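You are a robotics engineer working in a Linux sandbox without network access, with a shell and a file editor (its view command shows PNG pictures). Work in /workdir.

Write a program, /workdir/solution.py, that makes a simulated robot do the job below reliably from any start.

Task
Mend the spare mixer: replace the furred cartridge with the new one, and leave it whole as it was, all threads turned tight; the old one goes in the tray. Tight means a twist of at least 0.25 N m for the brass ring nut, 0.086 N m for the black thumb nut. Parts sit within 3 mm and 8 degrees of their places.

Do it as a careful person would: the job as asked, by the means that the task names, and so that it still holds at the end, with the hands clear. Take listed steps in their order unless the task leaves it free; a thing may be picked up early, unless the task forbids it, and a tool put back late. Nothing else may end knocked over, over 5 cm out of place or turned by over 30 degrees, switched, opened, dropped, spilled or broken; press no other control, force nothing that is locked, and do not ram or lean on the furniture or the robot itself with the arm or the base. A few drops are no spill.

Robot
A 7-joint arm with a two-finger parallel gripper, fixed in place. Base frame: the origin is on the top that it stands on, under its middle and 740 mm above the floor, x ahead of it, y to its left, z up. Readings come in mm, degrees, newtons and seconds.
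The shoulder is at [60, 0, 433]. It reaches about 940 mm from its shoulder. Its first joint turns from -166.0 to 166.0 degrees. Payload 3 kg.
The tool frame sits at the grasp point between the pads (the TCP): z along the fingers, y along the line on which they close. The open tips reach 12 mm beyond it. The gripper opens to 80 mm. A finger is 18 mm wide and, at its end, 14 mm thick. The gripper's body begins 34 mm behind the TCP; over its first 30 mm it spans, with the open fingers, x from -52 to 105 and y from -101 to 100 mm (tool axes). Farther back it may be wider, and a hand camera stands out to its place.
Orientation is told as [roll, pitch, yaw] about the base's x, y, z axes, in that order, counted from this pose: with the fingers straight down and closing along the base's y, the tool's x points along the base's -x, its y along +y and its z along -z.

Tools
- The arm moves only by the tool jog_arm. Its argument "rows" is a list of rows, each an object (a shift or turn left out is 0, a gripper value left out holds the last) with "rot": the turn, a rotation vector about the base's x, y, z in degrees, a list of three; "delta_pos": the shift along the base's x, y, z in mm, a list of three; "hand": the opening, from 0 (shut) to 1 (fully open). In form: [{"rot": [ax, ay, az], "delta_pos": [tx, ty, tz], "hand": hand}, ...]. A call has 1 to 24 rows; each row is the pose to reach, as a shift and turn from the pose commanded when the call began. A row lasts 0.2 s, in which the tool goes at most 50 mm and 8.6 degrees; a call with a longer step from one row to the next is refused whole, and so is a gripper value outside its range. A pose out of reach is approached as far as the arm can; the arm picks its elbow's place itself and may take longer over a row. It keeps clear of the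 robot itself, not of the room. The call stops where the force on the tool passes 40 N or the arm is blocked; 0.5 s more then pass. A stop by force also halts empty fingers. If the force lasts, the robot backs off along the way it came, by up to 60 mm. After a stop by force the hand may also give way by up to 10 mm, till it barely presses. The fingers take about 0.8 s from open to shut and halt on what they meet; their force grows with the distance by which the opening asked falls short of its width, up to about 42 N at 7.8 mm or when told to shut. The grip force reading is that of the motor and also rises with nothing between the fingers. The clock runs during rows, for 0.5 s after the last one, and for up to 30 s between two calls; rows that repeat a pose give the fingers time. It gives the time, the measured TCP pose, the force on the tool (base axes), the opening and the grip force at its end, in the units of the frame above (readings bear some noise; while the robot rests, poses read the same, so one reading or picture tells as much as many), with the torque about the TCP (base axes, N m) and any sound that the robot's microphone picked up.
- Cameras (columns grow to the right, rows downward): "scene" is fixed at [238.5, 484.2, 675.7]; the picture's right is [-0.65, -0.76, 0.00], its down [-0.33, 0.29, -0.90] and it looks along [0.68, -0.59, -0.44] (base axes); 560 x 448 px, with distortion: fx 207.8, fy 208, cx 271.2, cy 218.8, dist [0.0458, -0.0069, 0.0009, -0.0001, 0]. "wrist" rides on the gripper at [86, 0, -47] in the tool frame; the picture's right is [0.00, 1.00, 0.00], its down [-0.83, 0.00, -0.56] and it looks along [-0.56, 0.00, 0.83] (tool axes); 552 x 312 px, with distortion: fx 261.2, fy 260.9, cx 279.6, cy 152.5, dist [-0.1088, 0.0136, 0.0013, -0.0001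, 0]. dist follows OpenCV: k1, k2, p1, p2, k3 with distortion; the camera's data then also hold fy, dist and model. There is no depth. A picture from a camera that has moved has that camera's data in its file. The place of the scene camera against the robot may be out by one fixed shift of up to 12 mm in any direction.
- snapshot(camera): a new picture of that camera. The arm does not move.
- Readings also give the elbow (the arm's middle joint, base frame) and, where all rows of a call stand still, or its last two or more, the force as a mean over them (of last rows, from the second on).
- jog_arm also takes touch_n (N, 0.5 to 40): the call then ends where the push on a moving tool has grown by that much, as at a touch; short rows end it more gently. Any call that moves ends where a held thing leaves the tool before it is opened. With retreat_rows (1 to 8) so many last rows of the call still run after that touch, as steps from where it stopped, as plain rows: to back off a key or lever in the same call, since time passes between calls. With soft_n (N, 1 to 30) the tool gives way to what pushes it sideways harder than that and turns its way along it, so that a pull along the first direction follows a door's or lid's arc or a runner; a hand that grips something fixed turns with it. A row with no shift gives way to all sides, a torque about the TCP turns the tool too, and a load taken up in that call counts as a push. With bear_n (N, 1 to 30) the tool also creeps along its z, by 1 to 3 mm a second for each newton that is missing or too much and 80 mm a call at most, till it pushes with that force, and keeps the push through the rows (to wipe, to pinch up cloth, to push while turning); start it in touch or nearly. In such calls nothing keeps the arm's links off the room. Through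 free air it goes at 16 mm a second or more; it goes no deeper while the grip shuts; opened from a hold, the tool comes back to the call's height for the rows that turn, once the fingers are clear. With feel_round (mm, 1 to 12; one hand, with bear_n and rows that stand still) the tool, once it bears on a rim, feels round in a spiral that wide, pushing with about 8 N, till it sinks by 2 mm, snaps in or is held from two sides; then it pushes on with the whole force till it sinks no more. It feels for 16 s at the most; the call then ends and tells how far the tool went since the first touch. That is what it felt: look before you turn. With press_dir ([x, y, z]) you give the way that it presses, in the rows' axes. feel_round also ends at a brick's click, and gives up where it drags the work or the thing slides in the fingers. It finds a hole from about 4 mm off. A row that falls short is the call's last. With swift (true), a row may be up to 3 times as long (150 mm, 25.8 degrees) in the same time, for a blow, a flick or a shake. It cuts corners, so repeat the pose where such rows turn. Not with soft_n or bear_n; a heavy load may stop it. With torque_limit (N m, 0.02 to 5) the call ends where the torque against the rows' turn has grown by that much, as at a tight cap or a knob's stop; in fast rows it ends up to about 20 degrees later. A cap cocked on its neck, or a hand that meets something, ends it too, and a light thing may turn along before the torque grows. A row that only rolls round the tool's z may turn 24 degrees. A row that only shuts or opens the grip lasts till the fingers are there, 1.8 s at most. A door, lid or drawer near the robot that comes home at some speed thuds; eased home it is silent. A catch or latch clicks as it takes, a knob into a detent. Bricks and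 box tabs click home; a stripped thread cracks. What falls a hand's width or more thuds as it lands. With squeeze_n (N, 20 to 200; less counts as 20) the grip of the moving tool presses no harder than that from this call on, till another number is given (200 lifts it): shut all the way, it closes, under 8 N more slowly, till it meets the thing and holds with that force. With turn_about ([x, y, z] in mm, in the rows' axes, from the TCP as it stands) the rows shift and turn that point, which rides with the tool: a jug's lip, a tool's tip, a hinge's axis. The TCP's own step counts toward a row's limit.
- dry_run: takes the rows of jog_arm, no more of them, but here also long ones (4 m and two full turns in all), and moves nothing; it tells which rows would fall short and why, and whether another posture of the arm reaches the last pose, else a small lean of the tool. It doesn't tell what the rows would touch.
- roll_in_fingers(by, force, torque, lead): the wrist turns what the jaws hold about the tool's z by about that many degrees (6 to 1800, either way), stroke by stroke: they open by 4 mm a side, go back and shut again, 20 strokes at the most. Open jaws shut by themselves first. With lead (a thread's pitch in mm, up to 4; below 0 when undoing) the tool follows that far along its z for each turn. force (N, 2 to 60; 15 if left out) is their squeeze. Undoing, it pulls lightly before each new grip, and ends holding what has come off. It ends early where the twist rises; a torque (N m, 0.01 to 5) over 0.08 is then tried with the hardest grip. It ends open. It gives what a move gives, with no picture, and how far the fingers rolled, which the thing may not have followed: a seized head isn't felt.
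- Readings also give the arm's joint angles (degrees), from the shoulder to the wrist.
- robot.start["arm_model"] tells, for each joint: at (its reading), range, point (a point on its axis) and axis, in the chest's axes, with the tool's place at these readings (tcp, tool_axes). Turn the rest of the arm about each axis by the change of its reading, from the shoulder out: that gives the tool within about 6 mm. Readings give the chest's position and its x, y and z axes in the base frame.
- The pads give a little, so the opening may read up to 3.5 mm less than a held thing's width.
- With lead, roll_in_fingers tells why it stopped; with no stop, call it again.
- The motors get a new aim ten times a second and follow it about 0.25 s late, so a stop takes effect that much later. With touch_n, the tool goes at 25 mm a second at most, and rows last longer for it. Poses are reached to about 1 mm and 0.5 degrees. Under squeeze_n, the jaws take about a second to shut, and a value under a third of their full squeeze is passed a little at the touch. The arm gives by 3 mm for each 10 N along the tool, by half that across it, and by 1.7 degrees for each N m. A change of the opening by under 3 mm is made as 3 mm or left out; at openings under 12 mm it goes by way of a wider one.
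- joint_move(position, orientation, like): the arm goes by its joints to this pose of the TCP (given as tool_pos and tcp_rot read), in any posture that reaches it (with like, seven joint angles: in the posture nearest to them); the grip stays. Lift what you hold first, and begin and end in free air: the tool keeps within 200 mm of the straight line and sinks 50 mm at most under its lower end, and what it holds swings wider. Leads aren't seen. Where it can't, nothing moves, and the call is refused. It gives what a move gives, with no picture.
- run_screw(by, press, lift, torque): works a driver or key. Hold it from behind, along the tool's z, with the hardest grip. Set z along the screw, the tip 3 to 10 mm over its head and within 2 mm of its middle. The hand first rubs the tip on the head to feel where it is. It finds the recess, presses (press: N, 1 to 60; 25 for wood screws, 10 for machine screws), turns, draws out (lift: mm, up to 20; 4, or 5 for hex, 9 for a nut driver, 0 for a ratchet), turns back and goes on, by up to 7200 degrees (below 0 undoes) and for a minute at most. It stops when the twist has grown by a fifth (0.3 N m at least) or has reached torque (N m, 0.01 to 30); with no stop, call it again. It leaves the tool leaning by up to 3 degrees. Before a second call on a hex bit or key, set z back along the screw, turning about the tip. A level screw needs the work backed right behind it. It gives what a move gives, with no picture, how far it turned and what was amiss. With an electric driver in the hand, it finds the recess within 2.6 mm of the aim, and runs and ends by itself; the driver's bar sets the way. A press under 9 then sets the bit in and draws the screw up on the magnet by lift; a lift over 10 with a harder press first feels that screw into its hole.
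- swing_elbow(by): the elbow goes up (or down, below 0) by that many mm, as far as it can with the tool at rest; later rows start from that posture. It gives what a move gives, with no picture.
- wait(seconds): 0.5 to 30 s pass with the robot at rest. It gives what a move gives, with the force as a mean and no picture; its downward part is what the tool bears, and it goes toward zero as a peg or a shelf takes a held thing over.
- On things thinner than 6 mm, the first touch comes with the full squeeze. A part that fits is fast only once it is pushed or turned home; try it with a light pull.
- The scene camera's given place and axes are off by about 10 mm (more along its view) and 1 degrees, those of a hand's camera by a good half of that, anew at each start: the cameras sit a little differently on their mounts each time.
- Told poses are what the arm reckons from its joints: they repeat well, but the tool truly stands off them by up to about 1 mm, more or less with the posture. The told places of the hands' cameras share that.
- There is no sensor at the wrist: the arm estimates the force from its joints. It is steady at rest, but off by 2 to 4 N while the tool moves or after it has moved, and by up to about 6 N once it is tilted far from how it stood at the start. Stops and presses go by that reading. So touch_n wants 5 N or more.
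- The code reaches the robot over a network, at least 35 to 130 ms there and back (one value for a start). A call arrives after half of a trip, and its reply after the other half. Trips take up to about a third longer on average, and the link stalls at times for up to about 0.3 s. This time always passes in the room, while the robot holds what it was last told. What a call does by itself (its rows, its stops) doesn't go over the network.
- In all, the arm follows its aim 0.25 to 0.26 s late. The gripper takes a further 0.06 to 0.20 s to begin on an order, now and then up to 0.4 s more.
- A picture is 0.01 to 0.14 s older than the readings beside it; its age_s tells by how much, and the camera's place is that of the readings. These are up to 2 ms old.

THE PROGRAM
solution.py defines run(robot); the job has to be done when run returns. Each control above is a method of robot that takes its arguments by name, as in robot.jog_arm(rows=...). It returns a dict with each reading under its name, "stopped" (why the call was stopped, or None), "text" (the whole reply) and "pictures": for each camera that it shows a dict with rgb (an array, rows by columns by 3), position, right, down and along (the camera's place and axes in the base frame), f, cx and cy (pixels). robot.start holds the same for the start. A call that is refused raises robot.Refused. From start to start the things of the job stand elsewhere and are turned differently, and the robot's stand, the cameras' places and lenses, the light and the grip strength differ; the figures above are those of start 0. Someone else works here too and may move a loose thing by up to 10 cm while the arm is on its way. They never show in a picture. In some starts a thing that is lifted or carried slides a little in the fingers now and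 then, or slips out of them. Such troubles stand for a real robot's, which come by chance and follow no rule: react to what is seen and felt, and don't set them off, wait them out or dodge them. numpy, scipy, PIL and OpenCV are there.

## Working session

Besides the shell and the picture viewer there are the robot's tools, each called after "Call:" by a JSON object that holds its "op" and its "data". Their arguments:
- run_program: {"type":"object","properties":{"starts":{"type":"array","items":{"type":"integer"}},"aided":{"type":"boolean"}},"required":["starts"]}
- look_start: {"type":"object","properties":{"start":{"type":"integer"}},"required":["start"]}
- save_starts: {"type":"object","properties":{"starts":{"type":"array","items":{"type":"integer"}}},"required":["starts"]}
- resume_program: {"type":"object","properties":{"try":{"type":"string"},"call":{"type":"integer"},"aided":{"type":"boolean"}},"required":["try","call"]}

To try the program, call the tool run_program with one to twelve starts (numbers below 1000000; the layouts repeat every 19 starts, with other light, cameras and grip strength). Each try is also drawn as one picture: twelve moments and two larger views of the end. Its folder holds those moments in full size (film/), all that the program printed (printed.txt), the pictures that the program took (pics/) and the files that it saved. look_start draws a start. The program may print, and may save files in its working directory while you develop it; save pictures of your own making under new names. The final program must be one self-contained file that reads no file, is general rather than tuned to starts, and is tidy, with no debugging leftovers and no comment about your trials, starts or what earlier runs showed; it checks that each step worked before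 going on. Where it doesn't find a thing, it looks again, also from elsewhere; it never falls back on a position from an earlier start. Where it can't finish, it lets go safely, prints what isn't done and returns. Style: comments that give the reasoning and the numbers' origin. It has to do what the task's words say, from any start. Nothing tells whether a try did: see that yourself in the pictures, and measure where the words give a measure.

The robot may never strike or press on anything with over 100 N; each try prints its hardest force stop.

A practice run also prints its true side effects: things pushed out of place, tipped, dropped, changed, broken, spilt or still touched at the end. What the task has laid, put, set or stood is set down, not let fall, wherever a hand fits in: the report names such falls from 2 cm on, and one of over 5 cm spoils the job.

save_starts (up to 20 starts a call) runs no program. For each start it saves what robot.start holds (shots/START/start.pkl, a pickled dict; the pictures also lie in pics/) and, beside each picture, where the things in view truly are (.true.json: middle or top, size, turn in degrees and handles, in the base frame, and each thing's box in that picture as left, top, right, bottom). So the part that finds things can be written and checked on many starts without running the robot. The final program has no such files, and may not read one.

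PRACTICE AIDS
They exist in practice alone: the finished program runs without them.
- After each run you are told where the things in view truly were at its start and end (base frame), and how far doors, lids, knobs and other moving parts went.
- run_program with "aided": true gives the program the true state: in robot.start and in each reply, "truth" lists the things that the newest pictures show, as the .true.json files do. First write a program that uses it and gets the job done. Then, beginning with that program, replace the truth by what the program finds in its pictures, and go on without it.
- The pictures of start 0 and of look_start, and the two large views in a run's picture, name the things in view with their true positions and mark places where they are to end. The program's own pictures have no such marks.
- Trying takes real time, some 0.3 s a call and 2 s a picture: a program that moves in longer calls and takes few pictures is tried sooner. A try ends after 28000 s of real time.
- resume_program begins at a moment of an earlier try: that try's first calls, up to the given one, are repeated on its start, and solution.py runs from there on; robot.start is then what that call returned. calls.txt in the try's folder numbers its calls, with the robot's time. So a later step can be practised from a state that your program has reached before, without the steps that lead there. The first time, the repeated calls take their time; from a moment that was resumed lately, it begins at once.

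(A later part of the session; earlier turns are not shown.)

View /workdir/runs/036_start159/film.png

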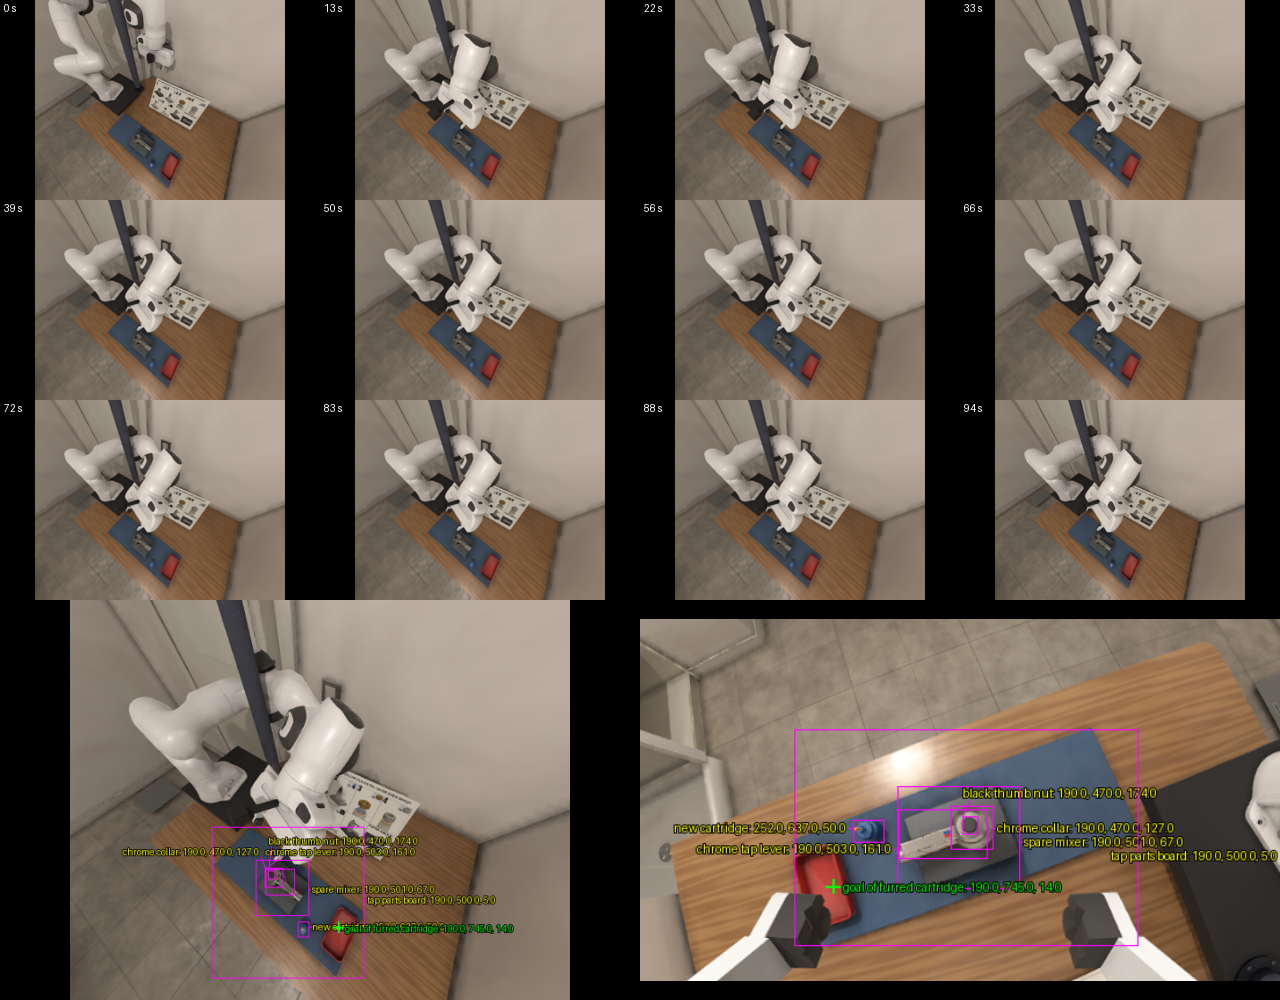

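```bash
cd /workdir && wc -l src/* && cat src/e_arm.py
```

```text
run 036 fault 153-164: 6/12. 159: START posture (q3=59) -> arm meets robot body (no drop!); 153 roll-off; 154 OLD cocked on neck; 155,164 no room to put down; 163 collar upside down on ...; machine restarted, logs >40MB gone
   198 src/a_head.py
   109 src/b_models.py
   179 src/c_fit.py
   233 src/d_find.py
   232 src/e_arm.py
   178 src/f_bench.py
   516 src/g_hand.py
   349 src/h_job.py
  1994 total


# -------------------------------------------------------------------- moving
# A pose of the hand is kept as an aim: [x, y, z, lean about x, lean about y, yaw]. The
# yaw isn't wrapped, since it tells how far the wrist is wound.

DOWN = np.diag([-1.0, 1, -1])       # the tool's axes with no lean and no yaw
WIDE = 80.0                         # the full opening


def aim_at(point, yaw, lean=(0, 0)):
    return np.array([*point, *lean[:2], yaw], float)


def raised(aim, by):
    return aim + aim_at(Z * by, 0)


def backed(aim, by):
    """An aim so far behind this one, along the fingers."""
    return aim - aim_at(pose_of(aim).R[:, 2] * by, 0)


def pose_of(aim):
    return Pose(aim[:3], turn([aim[3], aim[4], 0]) @ turn(Z * aim[5]) @ DOWN)


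def easy_yaw(point):
    """The hand's yaw over this point with the last joint in mid range (-209 to 119)."""
    return heading(point - SHOULDER) + 45


def easiest(yaw, point):
    """This yaw, give or take whole turns, with the wrist wound least."""
    return easy_yaw(point) + wrap(yaw - easy_yaw(point))


def aim_of(pose, near_yaw):
    hinge = np.cross(-Z, pose.R[:, 2])
    lean = hinge * (180 - pose.tilt) / max(np.linalg.norm(hinge), 1e-9)
    yaw = heading((turn(-lean) @ pose.R @ DOWN)[:, 0])
    return aim_at(pose.p, near_yaw + wrap(yaw - near_yaw), lean)


def stops(start, aim, step):
    """Aims on the straight way to this one: step mm apart at most, and within what a row may turn."""
    way = aim - start
    only_rolls = np.abs(way[:5]).max() < 1e-6 and np.abs(aim[3:5]).max() < 1e-6
    rows = int(max(np.linalg.norm(way[:3]) / step, np.linalg.norm(way[3:]) / (22 if only_rolls else 7.5))) + 1
    return list(np.linspace(start, aim, rows + 1)[1:])


class Joints:
    """The arm's kinematics, from the model that the robot tells."""

    def __init__(self, start):
        model = start["arm_model"]
        chest = Pose(start["chest position"], np.transpose(start["chest axes"]))
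        self.at, self.range = np.array(model["at"]), np.array(model["range"])
        self.points, self.axes = chest.out(model["point"]), np.array(model["axis"]) @ chest.R.T
        self.tool = chest @ Pose(model["tcp"], np.transpose(model["tool_axes"]))

    def forward(self, angles):
        """The tool's pose at these angles, and a point and the direction of each joint's axis."""
        link, points, axes = Pose(), [], []
        for point, axis, change in zip(self.points, self.axes, angles - self.at):
            points.append(link.out(point))
            axes.append(link.R @ axis)
            link = link @ Pose(point, turn(axis * change)) @ Pose(-point)
        return link @ self.tool, points, axes

    def posture(self, aim):
        """Joint angles and the wrist's place for an aim, with the elbow straight up; None out of reach."""
        goal, bearing = pose_of(aim), heading(aim[:3] - SHOULDER)
        angles = np.array([bearing, 15, 0, 130, 0, 55, bearing - aim[5]])
        moving = [0, 1, 3, 4, 5, 6]
        for _ in range(25):
            tool, points, axes = self.forward(angles)
            miss = np.r_[goal.p - tool.p, turn_vector(goal.R @ tool.R.T)]
            if np.abs(miss).max() < 0.2:
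                inside = (angles > self.range[:, 0] + 8) & (angles < self.range[:, 1] - 8)
                # The arm is stretched with its elbow at 27 degrees.
                return (angles, points[5]) if inside.all() and angles[3] > 42 else None
            slopes = np.c_[np.radians(np.cross(axes, tool.p - points)), axes].T
            step = np.linalg.lstsq(slopes[:, moving], miss, rcond=1e-4)[0]
            angles[moving] += step * min(1, 20 / np.abs(step).max())
        return None

    def awkward(self, aim):
        """Whether the wrist is bent inward and aside at once here, so that it would flip over as the hand rises."""
        angles, _ = self.posture(aim)
        outward, aside, _ = angles[5] * towards(angles[4])
        return outward < 0 and abs(aside) > 6


class Arm:
    """The robot's controls in terms of aims. It keeps the aim last given, since rows count from that."""

    def __init__(self, robot):
        self.robot = robot
        self.joints = Joints(robot.start)
        self.reply = robot.start
        self.aim = self.at
        self.holding, self.width = None, 0.0    # the part in the fingers, and the opening on it
        self.heard = ""
        self.barred = []                    # aims that have failed
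        self.mount = self.grey = None       # of the hand camera, once they are known

    @property
    def pose(self):
        attitude = Rotation.from_euler("xyz", self.reply["tcp_rot"], degrees=True).as_matrix()
        return Pose(self.reply["tool_pos"], attitude @ DOWN)

    @property
    def at(self):
        """The measured pose, as an aim."""
        return aim_of(self.pose, heading(self.pose.p - SHOULDER) - sum(self.reply["joint angles"][4::2]))

    @property
    def opening(self):
        return self.reply["opening"]

    @property
    def force(self):
        return np.array(self.reply["contact_force"])

    def look(self):
        picture = self.robot.snapshot(camera="wrist")["pictures"]["wrist"]
        return View(picture, self.pose, self.mount, self.opening, self.grey)

    def note(self, reply):
        """Keep a reply, and watch the fingers: slack or shut ones have lost what they held."""
        self.reply = reply
        self.heard += str(reply.get("heard", ""))
        part = self.holding
        if part and (reply["grip_force"] < 8 or self.opening < 2 or "left the tool" in reply["text"]):
            self.holding, self.aim = None, self.at
            raise Setback(f"the {part.name} has slipped out of the fingers")
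        if part and abs(self.opening - self.width) > 4:
            self.width, self.aim = self.opening, self.at
            raise Setback(f"the {part.name} has shifted in the fingers")

    def follow(self, aims, opening=None, **options):
        """Go through these aims, a row each. Tells whether the hand got to the end unstopped."""
        hand = {} if opening is None else {"hand": float(np.clip(opening / WIDE, 0, 1))}
        for done in range(0, len(aims), 24):
            start, batch = pose_of(self.aim), aims[done:done + 24]
            rows = [{"delta_pos": (goal.p - start.p).tolist(),
                     "rot": turn_vector(goal.R @ start.R.T).tolist(), **hand} for goal in map(pose_of, batch)]
            self.note(self.robot.jog_arm(rows=rows, **options))
            short = "out of reach" in self.reply["text"]
            self.aim = self.at if short or self.reply["stopped"] else np.array(batch[-1])
            if short:
                self.barred.append(aims[-1])
            if short or self.reply["stopped"]:
                return False
        return True

    def go(self, aim, step=40.0, rest=0, **options):
        """Go straight to an aim by so many mm a row, and stay there for rest rows."""
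        return self.follow(stops(self.aim, aim, step) + rest * [aim], **options)

    def settle(self, aim):
        """In free air, bring the reading onto the aim: friction leaves the arm up to 1 mm off."""
        for _ in range(3):
            miss = np.abs(aim - self.at)
            if miss[:2].max() < 0.25 and miss[2:].max() < 0.5:
                break
            self.aim = self.at
            self.go(aim, rest=1)
        self.aim = np.array(aim)

    def feel(self, aim, step, force=7):
        """Go toward an aim till the hand touches something; gives the way left.

        The joints' friction can feign a touch, but only a real one comes again at the same place.
        """
        left = np.inf
        while True:
            arrived = self.go(aim, step, touch_n=force)
            before, left = left, np.linalg.norm((aim - self.at)[:3])
            if arrived or not 3 < left < before - 1:
                return left

    def swing(self, aim):
        """Go to an aim by the joints, and so into the arm's usual posture, if that can be done."""
        posture, goal = self.joints.posture(aim), pose_of(aim)
        orientation = Rotation.from_matrix(goal.R @ DOWN).as_euler("xyz", degrees=True)
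        with contextlib.suppress(self.robot.Refused):
            if posture:
                self.note(self.robot.joint_move(position=goal.p.tolist(), orientation=orientation.tolist(),
                                                like=posture[0].tolist()))
                self.aim = self.at if self.reply["stopped"] else aim

    def straighten(self, room):
        """Put the elbow back up. It creeps aside as the arm works, which uses up the wrist's range.

        The hand strays meanwhile, so it first rises till room(aim) allows for that.
        """
        angles, posture, aim = self.reply["joint angles"], self.joints.posture(self.aim), self.aim
        if abs(angles[2]) > 15 and posture:
            stray = np.linalg.norm(self.joints.forward((angles + posture[0]) / 2)[0].p - aim[:3])
            while room(aim) < 1.3 * stray and aim[2] < 350:
                aim = raised(aim, 10)
            if aim is self.aim or self.go(aim):
                self.swing(aim)

    def unwind(self):
        """Get back into the usual posture. The hand swings wide in that, so it first rises well above the leaflet.

        There is no such way from a wrist that has flipped over, so its bend is meanwhile led round to the front.
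        """
        goal = at_height(SHOULDER + 480 * towards(heading(self.aim[:3] - SHOULDER)), 350)
        for _ in range(6):
            angles = np.array(self.reply["joint angles"])
            back = np.clip(angles[4], -25, 25)
            angles[4:] = angles[4] - back, max(angles[5], 20), angles[6] + back
            point = self.aim[:3] + np.clip(goal - self.aim[:3], -30, (30, 30, 60))
            self.go(aim_of(Pose(point, self.joints.forward(angles)[0].R), self.aim[5]), touch_n=15)
        self.swing(aim_at(goal, easy_yaw(goal)))

    def shut(self, part, width):
        """Shut the fingers on a part, and check that they read this width."""
        self.go(self.aim, rest=1, opening=0)
        self.width = self.opening
        if abs(self.width - width) > 4.5:
            raise Setback(f"the fingers missed the {part.name}")
        self.holding = part

    def open(self, opening):
        self.holding = None
        self.go(self.aim, opening=opening)
```

```bash
cd /workdir && cat src/g_hand.py
```

```text
# ------------------------------------------------------------------ handling

GAP = 20.0              # kept to anything else on the way; a part may slide 10 mm down in the fingers
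PLAY = 16.0             # by which the fingers open wider than a part
CLEAR = 215.0           # a height of the TCP at which the empty hand passes over the mixer
NUDGES = 70, 45, 24     # lengths of a push; the longest takes a part from the middle of the plinth over its side
SURE = 0.42             # of a likeness: a thing in view gives 0.55 or more, a wrong fit about 0.3
TRIES = 6


class Handler:
    """Finds loose things, takes them up and puts them down."""

    def __init__(self, robot):
        self.robot = robot
        self.arm = Arm(robot)
        self.bench = None
        self.camera = None      # a view of the hand camera, for working out what others would show
        self.held = None        # the held part's pose in the tool frame
        self.missed = None      # the thing that wasn't where it should be

    # ---- looking

    def look_down(self, point, yaw, height=450):
        """A picture from high over a point. Leaning by 34 degrees points the camera straight down."""
        arm, outward = self.arm, towards(heading(point - SHOULDER))
        point = SHOULDER + np.clip(apart(point, SHOULDER), 350, 650) * outward
        aim = aim_at(at_height(point, height) + 45 * towards(yaw), easiest(yaw, point), 34 * towards(yaw + 90))
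        arm.go(raised(arm.aim, max(0, min(330, height) - arm.aim[2])))
        arm.go(aim, rest=1, opening=WIDE)
        return arm.look()

    def look_round(self, points, turns):
        """Pictures from these points with the wrist at these angles from its middle."""
        views = []
        for point, angle in zip(points, turns):
            self.arm.go(aim_at(point, easy_yaw(point) + angle), rest=1)
            self.arm.straighten(lambda aim: aim[2] - CLEAR + GAP)
            views.append(self.arm.look())
        return views

    def survey(self):
        """Find the mixer, the true place of the hand camera, the table's extent and what stands on it."""
        arm, pictures = self.arm, self.robot.start["pictures"]
        wide = [View(pictures["scene"]), View(pictures["wrist"], arm.pose, opening=arm.opening)]
        for bearing in heading(arm.pose.p - SHOULDER) + np.array([0, -40, 40, 0]):
            board = find_board(wide)
            if board:
                across = min((board.yaw - 90, board.yaw + 90), key=lambda yaw: abs(wrap(yaw - easy_yaw(board.p))))
                views = [self.look_down(board.p, across)]
                wide += views
                board = find_board(views)
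            if board:
                arm.grey = views[0].grey = board_grey(views[0], board)
                views += self.look_round(board.out([(x, 0, 300) for x in (-70, 0, 70)]), (120, 0, -120))
                mixer, score = find_mixer(views, board)
                if score > 0.55:
                    views += self.look_round([mixer.out(Z * CLEAR)] * 3, (-120, 0, 120))
                    mixer, _ = calibrate(views, mixer, [BOARD] + WHOLE, (5, 3, 2, 2))
                    arm.mount, self.camera, self.bench = views[0].mount, views[0], Bench(mixer, views)
                    trace("survey", mixer.p, mixer.yaw, score, arm.mount.p)
                    for part in (TRAY, NEW):
                        self.bench.note(part, (self.sight(part, views[0]) or [self.locate(part)])[0])
                    return
            wide.append(self.look_down(SHOULDER + 480 * towards(bearing), bearing + 90))
        raise Trouble("the mixer is nowhere to be seen")

    def sight(self, part, view):
        """The part's likeliest poses in one picture, if there are any."""
        found = search(view, part, self.bench.ground(view, part), self.bench.things(part))
        trace("sight", part.name, [(f[0], f[1].p, f[1].tilt) for f in found[:3]])
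        return [pose for like, pose in found[:3] if like > SURE]

    def look_at(self, part, point, sides):
        """A near picture of a point of a part, from a side that isn't yet in sides; None if there is no such."""
        bench, view = self.bench, copy.copy(self.camera)
        obstacles, others = bench.hazards(), bench.things(part)
        options = []
        for angle, height, back, aside in itertools.product(range(-135, 136, 45), (110, 150, 200, 260),
                                                            (10, 60, 120, 200, -40), (0, -70, 70, -140, 140)):
            yaw = easy_yaw(point) + angle
            aim = aim_at(upright(point, yaw).out([-back, aside, height]), yaw)
            ray = pose_of(aim).out(view.mount.p) - point
            if all(abs(wrap(heading(ray) - side)) > 55 for side in sides):
                options.append((height + abs(back - 10) + abs(aside) + abs(yaw - self.arm.aim[5]) / 10, aim))
        best, choice = np.inf, None
        for cost, aim in itertools.takewhile(lambda option: option[0] < best, sorted(options, key=first)):
            view.tool = pose_of(aim)
            if view.sees(point + circle(part.span)).all():
                cost += 600 * np.mean(~view.sees(point + circle(part.radius), others))
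                if cost < best and bench.room(aim, obstacles, WIDE) > GAP and self.reaches(aim):
                    best, choice = cost, aim
        if choice is None:
            return None
        sides.append(heading(pose_of(choice).out(view.mount.p) - point))
        self.travel(choice, WIDE)
        return self.arm.look()

    def examine(self, part, point):
        """The pose of a part near this point on which near pictures from two sides agree, or None."""
        views, guesses, sides = [], [], []
        others = self.bench.things(part)

        def likes(pose):
            return np.array([likeness(view, part, fit_pose([view], part.shape, pose, (2, 2), others=others)[0], others)
                             for view in views])

        while len(sides) < (4 if views else 2):
            view = self.look_at(part, point, sides)
            if not view:
                return None
            guesses += [guess for guess in self.sight(part, view) if apart(guess.p, point) < 200]
            if not guesses:
                continue
            views.append(view)
            pose = max((fit_pose(views, part.shape, guess, (10, 7, 5, 3, 2, 2), (5, 5, 5), (3, 3, 6), others)[0]
                        for guess in guesses), key=lambda fit: likes(fit).sum())
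            if len(views) > 1:
                pose = best_attitude(views, part, pose, others)
                pose = turn_to_handle(views, pose, others) if part is LEVER else pose
            point, pose = pose.out(part.middle), self.grounded(part, pose, views)
            sure = np.sum(likes(pose) > SURE) >= 2
            trace("examine", part.name, likes(pose), pose.p, pose.tilt, pose.yaw)
            if LUG in part.solids and pose.tilt < 45:
                pose = turn_to_lug(views, pose)
            if part is THUMB_NUT:
                pose = turn_to_hole(views, pose, others) or (pose if len(sides) == 4 else None)
            if sure and pose:
                return pose
        return None

    def grounded(self, part, pose, views):
        """The nearest pose that rests squarely on the ground, unless the pictures speak against it."""
        others, middle, hinge = self.bench.things(part), pose.out(part.middle), np.cross(pose.R[:, 2], Z)
        square = turn(hinge * ((pose.tilt + 45) % 90 - 45) / max(np.linalg.norm(hinge), 1e-9)) @ pose.R
        rest = part.resting(square, at_height(middle, np.nan_to_num(self.bench.level(middle, part))))
        rest, score = fit_pose(views, part.shape, rest, (4, 2, 2), *FLAT, others)
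        _, free = fit_pose(views, part.shape, pose, (2,), *FLAT, others)
        needed = max(0.5, free - 0.2) if part is LEVER or self.bench.props_up(part, pose) else SURE
        trace("ground", score, free, needed, pose.tilt)
        return rest if score > min(free, needed) and not sunk_in(part, rest, others) else pose

    def locate(self, part):
        """Find a thing: first near its last known place, then from over the whole bench."""
        bench = self.bench
        last = bench.where[part].out(part.middle) if part in bench.where else bench.board.p
        last = at_height(last, np.nan_to_num(bench.level(last, part)) + 15)
        # The hand can't go low while it isn't known where the mixer is.
        pose = None if part is MIXER else self.examine(part, last)
        corners = bench.board.out([(-110, -110, 0), (190, -110, 0), (190, 110, 0), (-110, 110, 0)])
        for spot, height in ((last, 300), *((corner, 320) for corner in corners), (bench.board.p, 450)):
            if pose:
                break
            with contextlib.suppress(Setback):
                guesses = self.sight(part, self.look_down(spot, easy_yaw(spot), height))
                while guesses and not pose:
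                    bench.note(part, guesses[0])
                    pose = self.examine(part, guesses[0].out(part.middle))
                    guesses = [guess for guess in guesses if apart(guess.p, guesses[0].p) > 50]
        if not pose:
            raise Trouble(f"the {part.name} is nowhere to be seen")
        bench.note(part, pose)
        return pose

    def confirm(self, part):
        """Check in a picture from here that a thing is where it should be. Gives its exact pose."""
        arm, bench, view = self.arm, self.bench, self.arm.look()
        others = bench.things(part) + ([(arm.holding.solids, arm.pose @ self.held)] if arm.holding else [])
        pose = bench.where[part]
        if np.abs(arm.aim[3:5]).max() < 5 and pose.tilt < 5:
            pose, score = fit_pose([view], part.shape, pose, (6, 4, 2, 2), *FLAT, others)
        else:   # a flat view or an unsure height leave it open how far off the thing is
            pose, score = fit_pose([view], part.shape, pose, (6, 4, 2, 2), (3, 3, 0.1), (1, 1, 1), others,
                                   axes=view.camera.R)
            pose = Pose(at_height(pose.p, bench.where[part].p[2]), bench.where[part].R)
        trace("confirm", part.name, score, painted(view, part, pose), pose.p - bench.where[part].p, wrap(pose.yaw - bench.where[part].yaw))
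        if score < SURE:
            self.missed = part
            raise Setback(f"the {part.name} isn't where it was")
        return pose

    def check_hold(self):
        """See how the part sits in the fingers. Tells whether it has at most slid straight down.

        From this close the picture is about 1 mm off, and more along its line of sight, so
        small changes and those that don't make for a clearly better fit are not believed.
        """
        part, view = self.arm.holding, self.arm.look()
        pose, axes = view.tool @ self.held, view.tool.R
        if view.sees(pose.out(part.bulk)).mean() < 0.3:     # held crosswise, it is behind the fingers
            return True
        slid, score = max((fit_pose([view], part.shape, Pose(-Z * slide) @ pose, (6, 4, 2, 2), (0.02, 0.02, 2),
                                    (0.02, 0.02, 0.5)) for slide in range(-9, 28, 3)), key=second)
        swings = range(-12, 13, 12) if score > 0.6 else range(-84, 85, 12)
        free, best = max((fit_pose([view], part.shape, view.tool @ Pose(Z * slide, turn(Y * swing)) @ self.held,
                                   (8, 5, 3, 2), (3, 0.3, 3), (0.5, 5, 0.5), axes=axes)
                          for slide in (0, 5, 10) for swing in swings), key=second)
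        shift = free.out(part.middle) - pose.out(part.middle)
        askew = best > score + 0.12 and (np.hypot(*shift[:2]) > 2.5 or (pose.inverse() @ free).tilt > 5)
        trace("hold", part.name, score, slid.p[2] - pose.p[2], "free", best, axes.T @ shift, (pose.inverse() @ free).tilt, askew)
        if max(score, best) < SURE:
            return False
        if askew or abs(slid.p[2] - pose.p[2]) > 1.8:
            self.held = view.tool.inverse() @ (free if askew else slid)
        return not askew

    # ---- getting about

    def load(self):
        """Boxes round the held part's solids, in the tool frame."""
        part = self.arm.holding
        corners = [solid.edges(1e3 * X, 5)[0] for solid in part.solids] if part else []
        return [Block(points.min(0), points.max(0), pose=self.held) for points in corners]

    @staticmethod
    def hang(aim, load):
        """How far the fingertips or their load reach below the TCP."""
        return max([12] + [-np.min(block.corners @ pose_of(aim).R[2]) for block in load])

    def reaches(self, aim):
        """Whether the arm gets there with its wrist, which is about 70 mm round, well clear."""
        if any(apart(aim, bar) < 40 and abs(aim[5] - bar[5]) < 45 for bar in self.arm.barred):
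            return False
        wrists = [(self.arm.joints.posture(stop) or (None, np.zeros(3)))[1] for stop in (aim, backed(aim, 55))]
        return all(wrist[2] > 130 and np.linalg.norm(self.bench.obstacles() - wrist, axis=1).min() > 90
                   for wrist in wrists)

    def route(self, aim, opening):
        """Aims from over the hand to over this one. A load is kept as low as it can be, so that it can't fall far."""
        arm, load = self.arm, self.load()
        obstacles = self.bench.obstacles(arm.holding) if load else self.bench.hazards()
        points = self.bench.carrying_way(arm.holding, arm.aim, aim) if load else np.array([arm.aim, aim])
        done = np.cumsum([0] + [apart(a, b) + 1e-6 for a, b in zip(points, points[1:])])
        # The hand turns on the middle of the way. Turning far while it leans would wind the wrist to its stops.
        stages, hands = done[-1] * np.array([0, 0.3, 0.7, 1]), np.array([arm.aim, arm.aim, aim, aim])
        hands[1:3, 3:5] *= abs(aim[5] - arm.aim[5]) <= 45
        marks = np.union1d(done, stages)
        corners = np.column_stack([np.interp(marks, done, values) for values in points.T[:2]]
                                  + [np.interp(marks, stages, values) for values in hands.T[2:]])
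        way = [arm.aim]
        for a, b in zip(corners, corners[1:]):
            steps = max(apart(a, b) / (20 if load else 35), np.linalg.norm((a - b)[3:]) / 7.4)
            way += list(np.linspace(a, b, int(np.ceil(steps)) + 1)[1:])
        way = np.array(way)
        for stop in way:
            floor = max((min if load else max)(arm.aim[2], aim[2]), BOARD_TOP + GAP + self.hang(stop, load))
            stop[2] = max(floor, 400)
            while stop[2] > floor and (room := self.bench.room(stop, obstacles, opening, load)) > GAP:
                stop[2] = max(floor, stop[2] - np.clip(room - GAP, 5, 50))
        way[:, 2] = np.minimum(np.maximum.accumulate(way[:, 2]), np.maximum.accumulate(way[::-1, 2])[::-1])
        return list(way)

    def room_here(self, aim):
        """The least gap round the hand and its load as they are, if they were at this aim."""
        arm, load = self.arm, self.load()
        return min(aim[2] - self.hang(aim, load) - BOARD_TOP,
                   self.bench.room(aim, self.bench.obstacles(arm.holding), arm.opening, load))

    def travel(self, aim, opening=None):
        arm = self.arm
        for _ in range(2):
            way = [arm.aim] + self.route(aim, max(arm.opening, opening or 0))
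            if arm.follow([stop for a, b in zip(way, way[1:]) for stop in stops(a, b, 36)], opening):
                arm.straighten(self.room_here)
                if abs(arm.aim[2] - aim[2]) < 0.1 or arm.go(aim):
                    return
            blocked = arm.reply["stopped"]
            arm.unwind()
            if blocked:
                break
        arm.barred.append(aim)
        raise Setback("the hand was stopped on its way")

    # ---- taking up and putting down

    def yaw_to_fit(self, held):
        """The hand's yaw over the mixer that turns a part held like this the mixer's way."""
        mixer = self.bench.mixer
        return easiest(mixer.yaw - (Pose(R=DOWN) @ held).yaw, mixer.p)

    def ready(self, part, aim):
        """Whether a part that is taken at this aim can go onto the mixer without a new grip."""
        pose = self.bench.where[part]
        wound = self.yaw_to_fit(pose_of(aim).inverse() @ pose) - easy_yaw(self.bench.mixer.p)
        return (pose.tilt < 3 and not aim[3:5].any() and abs(wound) < 150
                and np.linalg.norm(aim[:3] - pose.out(Z * part.grip)) < 2)

    def grasp_options(self, part, point, yaws, width):
        """(cost, aim) for the ways to get one grip. The hand may swing about the line on which it closes."""
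        bench, pose = self.bench, self.bench.where[part]
        obstacles, own = bench.obstacles(part), pose.out(part.points)
        # However it swings, the tips go no deeper than with a straight hand, and not to the ground.
        floor = max(own[:, 2].min() + 1.5, (point[2] - 12) * (pose.tilt < 45))
        fingers = [Block(*np.sort([(-9, side * (width / 2 + 3), -30), (9, side * (width / 2 + 20), 12)], axis=0))
                   for side in (-1, 1)]
        for yaw, swing in itertools.product(yaws, range(-45, 64, 3)):
            aim = aim_at(point, easiest(yaw, point), swing * towards(yaw + 90))
            aim = raised(aim, max(0, floor - pose_of(aim).out([(-9, 0, 12), (9, 0, 12)])[:, 2].min()))
            ledge = max(0, 1 - bench.under_fingers(aim, width + PLAY))      # like the board's edge
            aim = raised(aim, ledge)
            if ledge > 11 or bench.under_hand(aim) < 2.5:
                continue
            tool, gap = pose_of(aim), bench.gap(aim, obstacles, width + PLAY)
            if gap > 2 and all(block.distance(tool.into(own)) > 0 for block in (*fingers, HAND[0])):
                tilt, _ = self.righting(part, tool.inverse() @ pose)
                wound = abs(aim[5] - easy_yaw(point) + 20)
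                yield (2 * tilt + 0.3 * abs(swing) + 0.02 * wound - 25 * self.ready(part, aim)
                       + 5 * ledge - 2 * min(gap, 12), aim)

    def gets_to(self, aim, opening, obstacles):
        """Whether the hand can come down to an aim, wide open till it is near."""
        way = ((aim, opening), (backed(aim, 25), opening), (backed(aim, 55), WIDE), (raised(backed(aim, 55), 40), WIDE))
        return all(self.bench.room(stop, obstacles, width) > 2 for stop, width in way) and self.reaches(aim)

    def grasp(self, part):
        """The best aim for taking a part as it lies and its width there, or None.

        Next to something else it may be taken with the side of the pads, 5 mm off their middle.
        """
        obstacles = self.bench.obstacles(part)
        for (point, yaws, width), off in itertools.product(grips(part, self.bench.where[part]), (0, 5)):
            point = point + off * towards(heading(point - obstacles[cdist([point], obstacles).argmin()]))
            aims = (aim for _, aim in sorted(self.grasp_options(part, point, yaws, width), key=first)
                    if self.gets_to(aim, width + PLAY, obstacles))
            if best := list(itertools.islice(aims, 8)):
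                return min(best, key=self.arm.joints.awkward), width
        return None

    def nudge(self, part):
        """The first and last aim of the best push with one open finger that gets a part more room, or None."""
        bench, pose = self.bench, self.bench.where[part]
        obstacles, bulk, middle = bench.obstacles(part), pose.out(part.bulk), pose.out(part.middle)
        floor = np.fmax(bulk[:, 2].min(), bench.level(middle))
        hands = list(itertools.product((0, -0.6, 0.6), range(0, 360, 45), (-32, -20, 0, 20, 33, 45), (-1, 1)))
        options = []
        for bearing, length in itertools.product(bench.mixer.yaw + np.arange(0, 360, 15), NUDGES):
            push = length * towards(bearing)
            if bench.inland(middle + push) >= min(50, bench.inland(middle)) and not bench.blocks(part, push):
                freedom = cdist([(middle + push)[:2]], obstacles[:, :2]).min() + length
                options += [(10 * abs(aside) + angle % 90 + abs(swing) / 3 - freedom, push, aside, angle, swing, side)
                            for aside, angle, swing, side in hands]
        for _, push, aside, angle, swing, side in sorted(options, key=first):
            track = upright(at_height(middle, floor + 4 + abs(swing) / 10), heading(push))
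            tip = track.out([track.into(bulk)[:, 0].min() - 14, aside * part.radius, 0])
            aim = aim_at(tip, easiest(track.yaw + angle, tip), swing * towards(track.yaw + angle + 90))
            aim[:3] -= pose_of(aim).R @ [0, side * (WIDE / 2 + 7), 12]
            way = np.linspace(aim, aim + aim_at(push, 0), 6)
            if (all(bench.room(stop, obstacles, WIDE) > 1.5 and bench.under_fingers(stop, WIDE) > 1.5 for stop in way)
                    and self.gets_to(aim, WIDE, bench.obstacles()) and self.reaches(way[-1])):
                return aim, way[-1]
        return None

    def get_at(self, part):
        """The best grasp of a part, which is first pushed to where there is one."""
        for _ in range(TRIES):
            if grasp := self.grasp(part):
                return grasp
            if not (push := self.nudge(part)):
                break
            trace("nudge", part.name, push[0], push[1])
            self.travel(backed(push[0], 55), WIDE)
            if self.arm.feel(push[0], step=4) < 3:
                self.arm.feel(push[1], step=4)
            else:
                self.arm.barred.append(push[0])
            self.arm.go(backed(self.arm.aim, 55), step=15)
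            self.locate(part)
        raise Setback(f"the hand can't get at the {part.name}")

    @staticmethod
    def righting(part, held):
        """The least tilt with which a part held like this can be put down, and the hand's swing for it."""
        swings = np.arange(-72, 73, 2)
        ups = (turn(np.outer(swings, Y)) @ DOWN)[:, 2].T
        tilts = np.degrees(np.arccos(np.clip(held.R[:, 2] @ ups, -1, 1)))
        clear = (HAND_CORNERS @ ups).min(0) > (held.out(part.points) @ ups).min(0) + 4
        # What can't be stood up at once is laid squarely on its side; else it may rock back over.
        costs = np.where((tilts > 55) & (part is not LEVER), 90 + np.abs(tilts - 90), tilts)
        return min(zip(costs[clear], swings[clear]), key=lambda option: option[0] + abs(option[1]) / 5)

    def close_on(self, part, aim, width):
        """Go the last bit to an aim, stopping at any touch, and shut the fingers on the part."""
        arm = self.arm
        arm.settle(arm.aim)
        if arm.feel(aim, step=4, force=8) > 2.5:
            raise Setback(f"the fingers met something over the {part.name}")
        arm.shut(part, width)
        trace("grip", part.name, arm.opening, arm.at - aim)
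        self.held = arm.pose.inverse() @ self.bench.where[part]
        self.held.p[1] -= self.held.out(part.middle)[1]     # the fingers centre it

    def pick(self, part):
        """Take up a loose part, keeping it in view on the way down."""
        arm, bench = self.arm, self.bench
        aim, width = self.get_at(part)
        trace("pick", part.name, aim, width)
        self.travel(backed(aim, 55), WIDE)
        for distance, opening in ((40, WIDE), (30, width + PLAY)):
            shift = self.confirm(part) @ bench.where[part].inverse()
            bench.note(part, shift @ bench.where[part])
            aim = aim_of(shift @ pose_of(aim), aim[5])
            arm.go(backed(aim, distance), opening=opening)
        try:
            self.close_on(part, aim, width)
        except Setback:
            arm.barred.append(aim)
            raise
        if not arm.go(backed(arm.aim, 40), step=10):
            raise Setback(f"the {part.name} is caught on something")

    def free_spots(self):
        """(cost, spot) for parking a part: near the mixer, yet with room all round for the hand and for rolling."""
        bench, found = self.bench, []
        spots = bench.board.out([(x, y, 0) for x in range(-235, 320, 15) for y in range(-180, 241, 15)])
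        for spot, level, inland in zip(spots, bench.levels(spots), bench.inland(spots)):
            way, reach = apart(spot, bench.mixer.p), apart(spot, SHOULDER)
            lacks = [130 - inland, 160 - STAND[0].distance([spot]), 170 - way, abs(reach - 510) - 140]
            if level in (0, BOARD_TOP) and 310 < reach < 720:
                found.append((way / 10 + np.maximum(0, lacks).sum() / 3, at_height(spot, level)))
        return found

    def set_down_aim(self, spots, margin, tips):
        """The aim that stands the held part on the best of these (cost, spot) that leaves room.

        The ground has to be even for margin round its foot. tips are angles by which the
        hand may lean outward to reach farther.
        """
        bench, part, width = self.bench, self.arm.holding, self.arm.width
        obstacles, load = bench.obstacles(part), self.load()
        tilt, swing = self.righting(part, self.held)
        # A lever that lands on its tip will lie down backward from there.
        margin, lead = (45, 55) if self.nose_down(aim_at((0, 0, 0), 0, swing * Y)) else (margin, 0)
        rim = circle(part.radius + margin)
        spots = [(cost, spot) for cost, spot in spots if np.all(bench.levels(spot + rim) == spot[2])]
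        yaws = [(abs(angle) / 10, self.yaw_to_fit(self.held) + angle) for angle in range(-180, 180, 30)]
        options = [(cost + turned + abs(wrap(yaw - easy_yaw(spot) + 20)) / 30 + 2 * tip, spot, yaw, tip)
                   for cost, spot in spots for turned, yaw in yaws for tip in tips]
        best, aim = np.inf, None
        for cost, spot, yaw, tip in sorted(options, key=first):
            if cost > best:
                break
            lean = swing * towards(yaw + 90) - tip * towards(heading(spot - SHOULDER) + 90)
            attitude = pose_of(aim_at(spot, yaw, lean)).R @ self.held.R
            rest = part.resting(attitude, spot + lead * at_height(attitude[:, 2], 0))
            option = aim_of(rest @ self.held.inverse(), easy_yaw(spot))
            near = pose_of(option).into(obstacles[np.abs(obstacles - spot).max(1) < 150])
            gap = min(bench.gap(option, obstacles, width + PLAY),
                      *(block.distance(near) * 8 / margin for block in load))
            cost += 2 * max(0, GAP - gap)
            if cost < best and swing:       # the next grip will be straight, or lean the other way if it still lies
                again = aim_at(option[:3], option[5], -0.3 * option[3:5] * (tilt > 45))
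                cost += 40 * (not self.gets_to(again, WIDE, obstacles))
            if (cost < best and gap > 6 and bench.under_hand(option) > 3 and bench.under_fingers(option, WIDE) > -2
                    and self.reaches(option) and not self.arm.joints.awkward(option)
                    and all(bench.gap(raised(option, by), obstacles, width, load) > 6 for by in range(30, 160, 25))):
                best, aim = cost, option
        if aim is None:
            raise Trouble(f"there is no room to put the {part.name} down")
        trace("put", part.name, aim, best)
        return aim

    def nose_down(self, aim):
        """Whether the hand holds the lever, and so that at this aim it would land on its tip."""
        return self.arm.holding is LEVER and (pose_of(aim) @ self.held).R[2, 0] < -0.3

    def lay_flat(self):
        """Roll the lever down over its tip, on which it has landed. It turns in the fingers as they straighten."""
        arm, start = self.arm, self.arm.aim
        pose = arm.pose @ self.held
        tip = min(pose.out(LEVER.points), key=lambda point: point[2])
        hinge = np.cross(pose.R[:, 2], Z)
        hinge *= pose.tilt / np.linalg.norm(hinge)
        arc = [aim_at(tip + turn(hinge * share) @ (start[:3] - tip) - Z, start[5], start[3:5] * max(0, 1 - 2 * share))
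               for share in np.linspace(0, 1, 30)]
        arm.follow([stop for stop in arc if stop[2] > tip[2] + 24])
        arm.go(aim_at(at_height(arm.aim, tip[2] + 13), start[5]), step=2)
        self.held = arm.pose.inverse() @ LEVER.resting(turn(hinge) @ pose.R, at_height(arm.aim, tip[2]))

    def put_down(self, spots, margin=8, tips=(0,), into=None):
        """Stand the held part on one of these spots, going by touch for the last bit, and let go."""
        arm, bench, part = self.arm, self.bench, self.arm.holding
        for _ in range(2):
            aim = self.set_down_aim(spots, margin, tips)
            self.travel(raised(aim, 45))
            if self.check_hold():
                break
        if into and apart(self.confirm(into).p, bench.where[into].p) > 2 * margin:
            self.missed = into
            raise Setback(f"the {into.name} has been moved")
        arm.feel(raised(aim, -2), step=2, force=6)
        if self.nose_down(aim):
            self.lay_flat()
        pose = arm.pose @ self.held
        middle = pose.out(part.middle)
        attitude = turn(Z * pose.yaw) if pose.tilt < 20 else pose.R
        bench.note(part, part.resting(attitude, at_height(middle, bench.level(middle))))
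        trace("down", part.name, arm.at - aim, arm.force[2], bench.where[part].p)
        if abs(self.held.R[1, 2]) > 0.8:        # held by its ends, it is still on its side
            self.tip_over(part)
        self.let_go()
        arm.open(WIDE)

    def tip_over(self, part):
        """Open the fingers and, with one of them against its upper edge, tip the part over onto its foot."""
        arm, pose = self.arm, self.bench.where[part]
        arm.open(WIDE)
        arm.go(aim_at(pose.out(part.middle) + Z * (part.radius / 2 + 12), arm.aim[5]), step=5)
        arm.go(arm.aim - aim_at(at_height(pose.R[:, 2], 0) * (WIDE / 2 + 5), 0), step=4, touch_n=8)

    def let_go(self):
        """Open the fingers and draw them off what they held."""
        arm, self.held = self.arm, None
        arm.open(max(arm.opening, arm.width + PLAY))
        arm.go(backed(arm.aim, 50), step=15)
```

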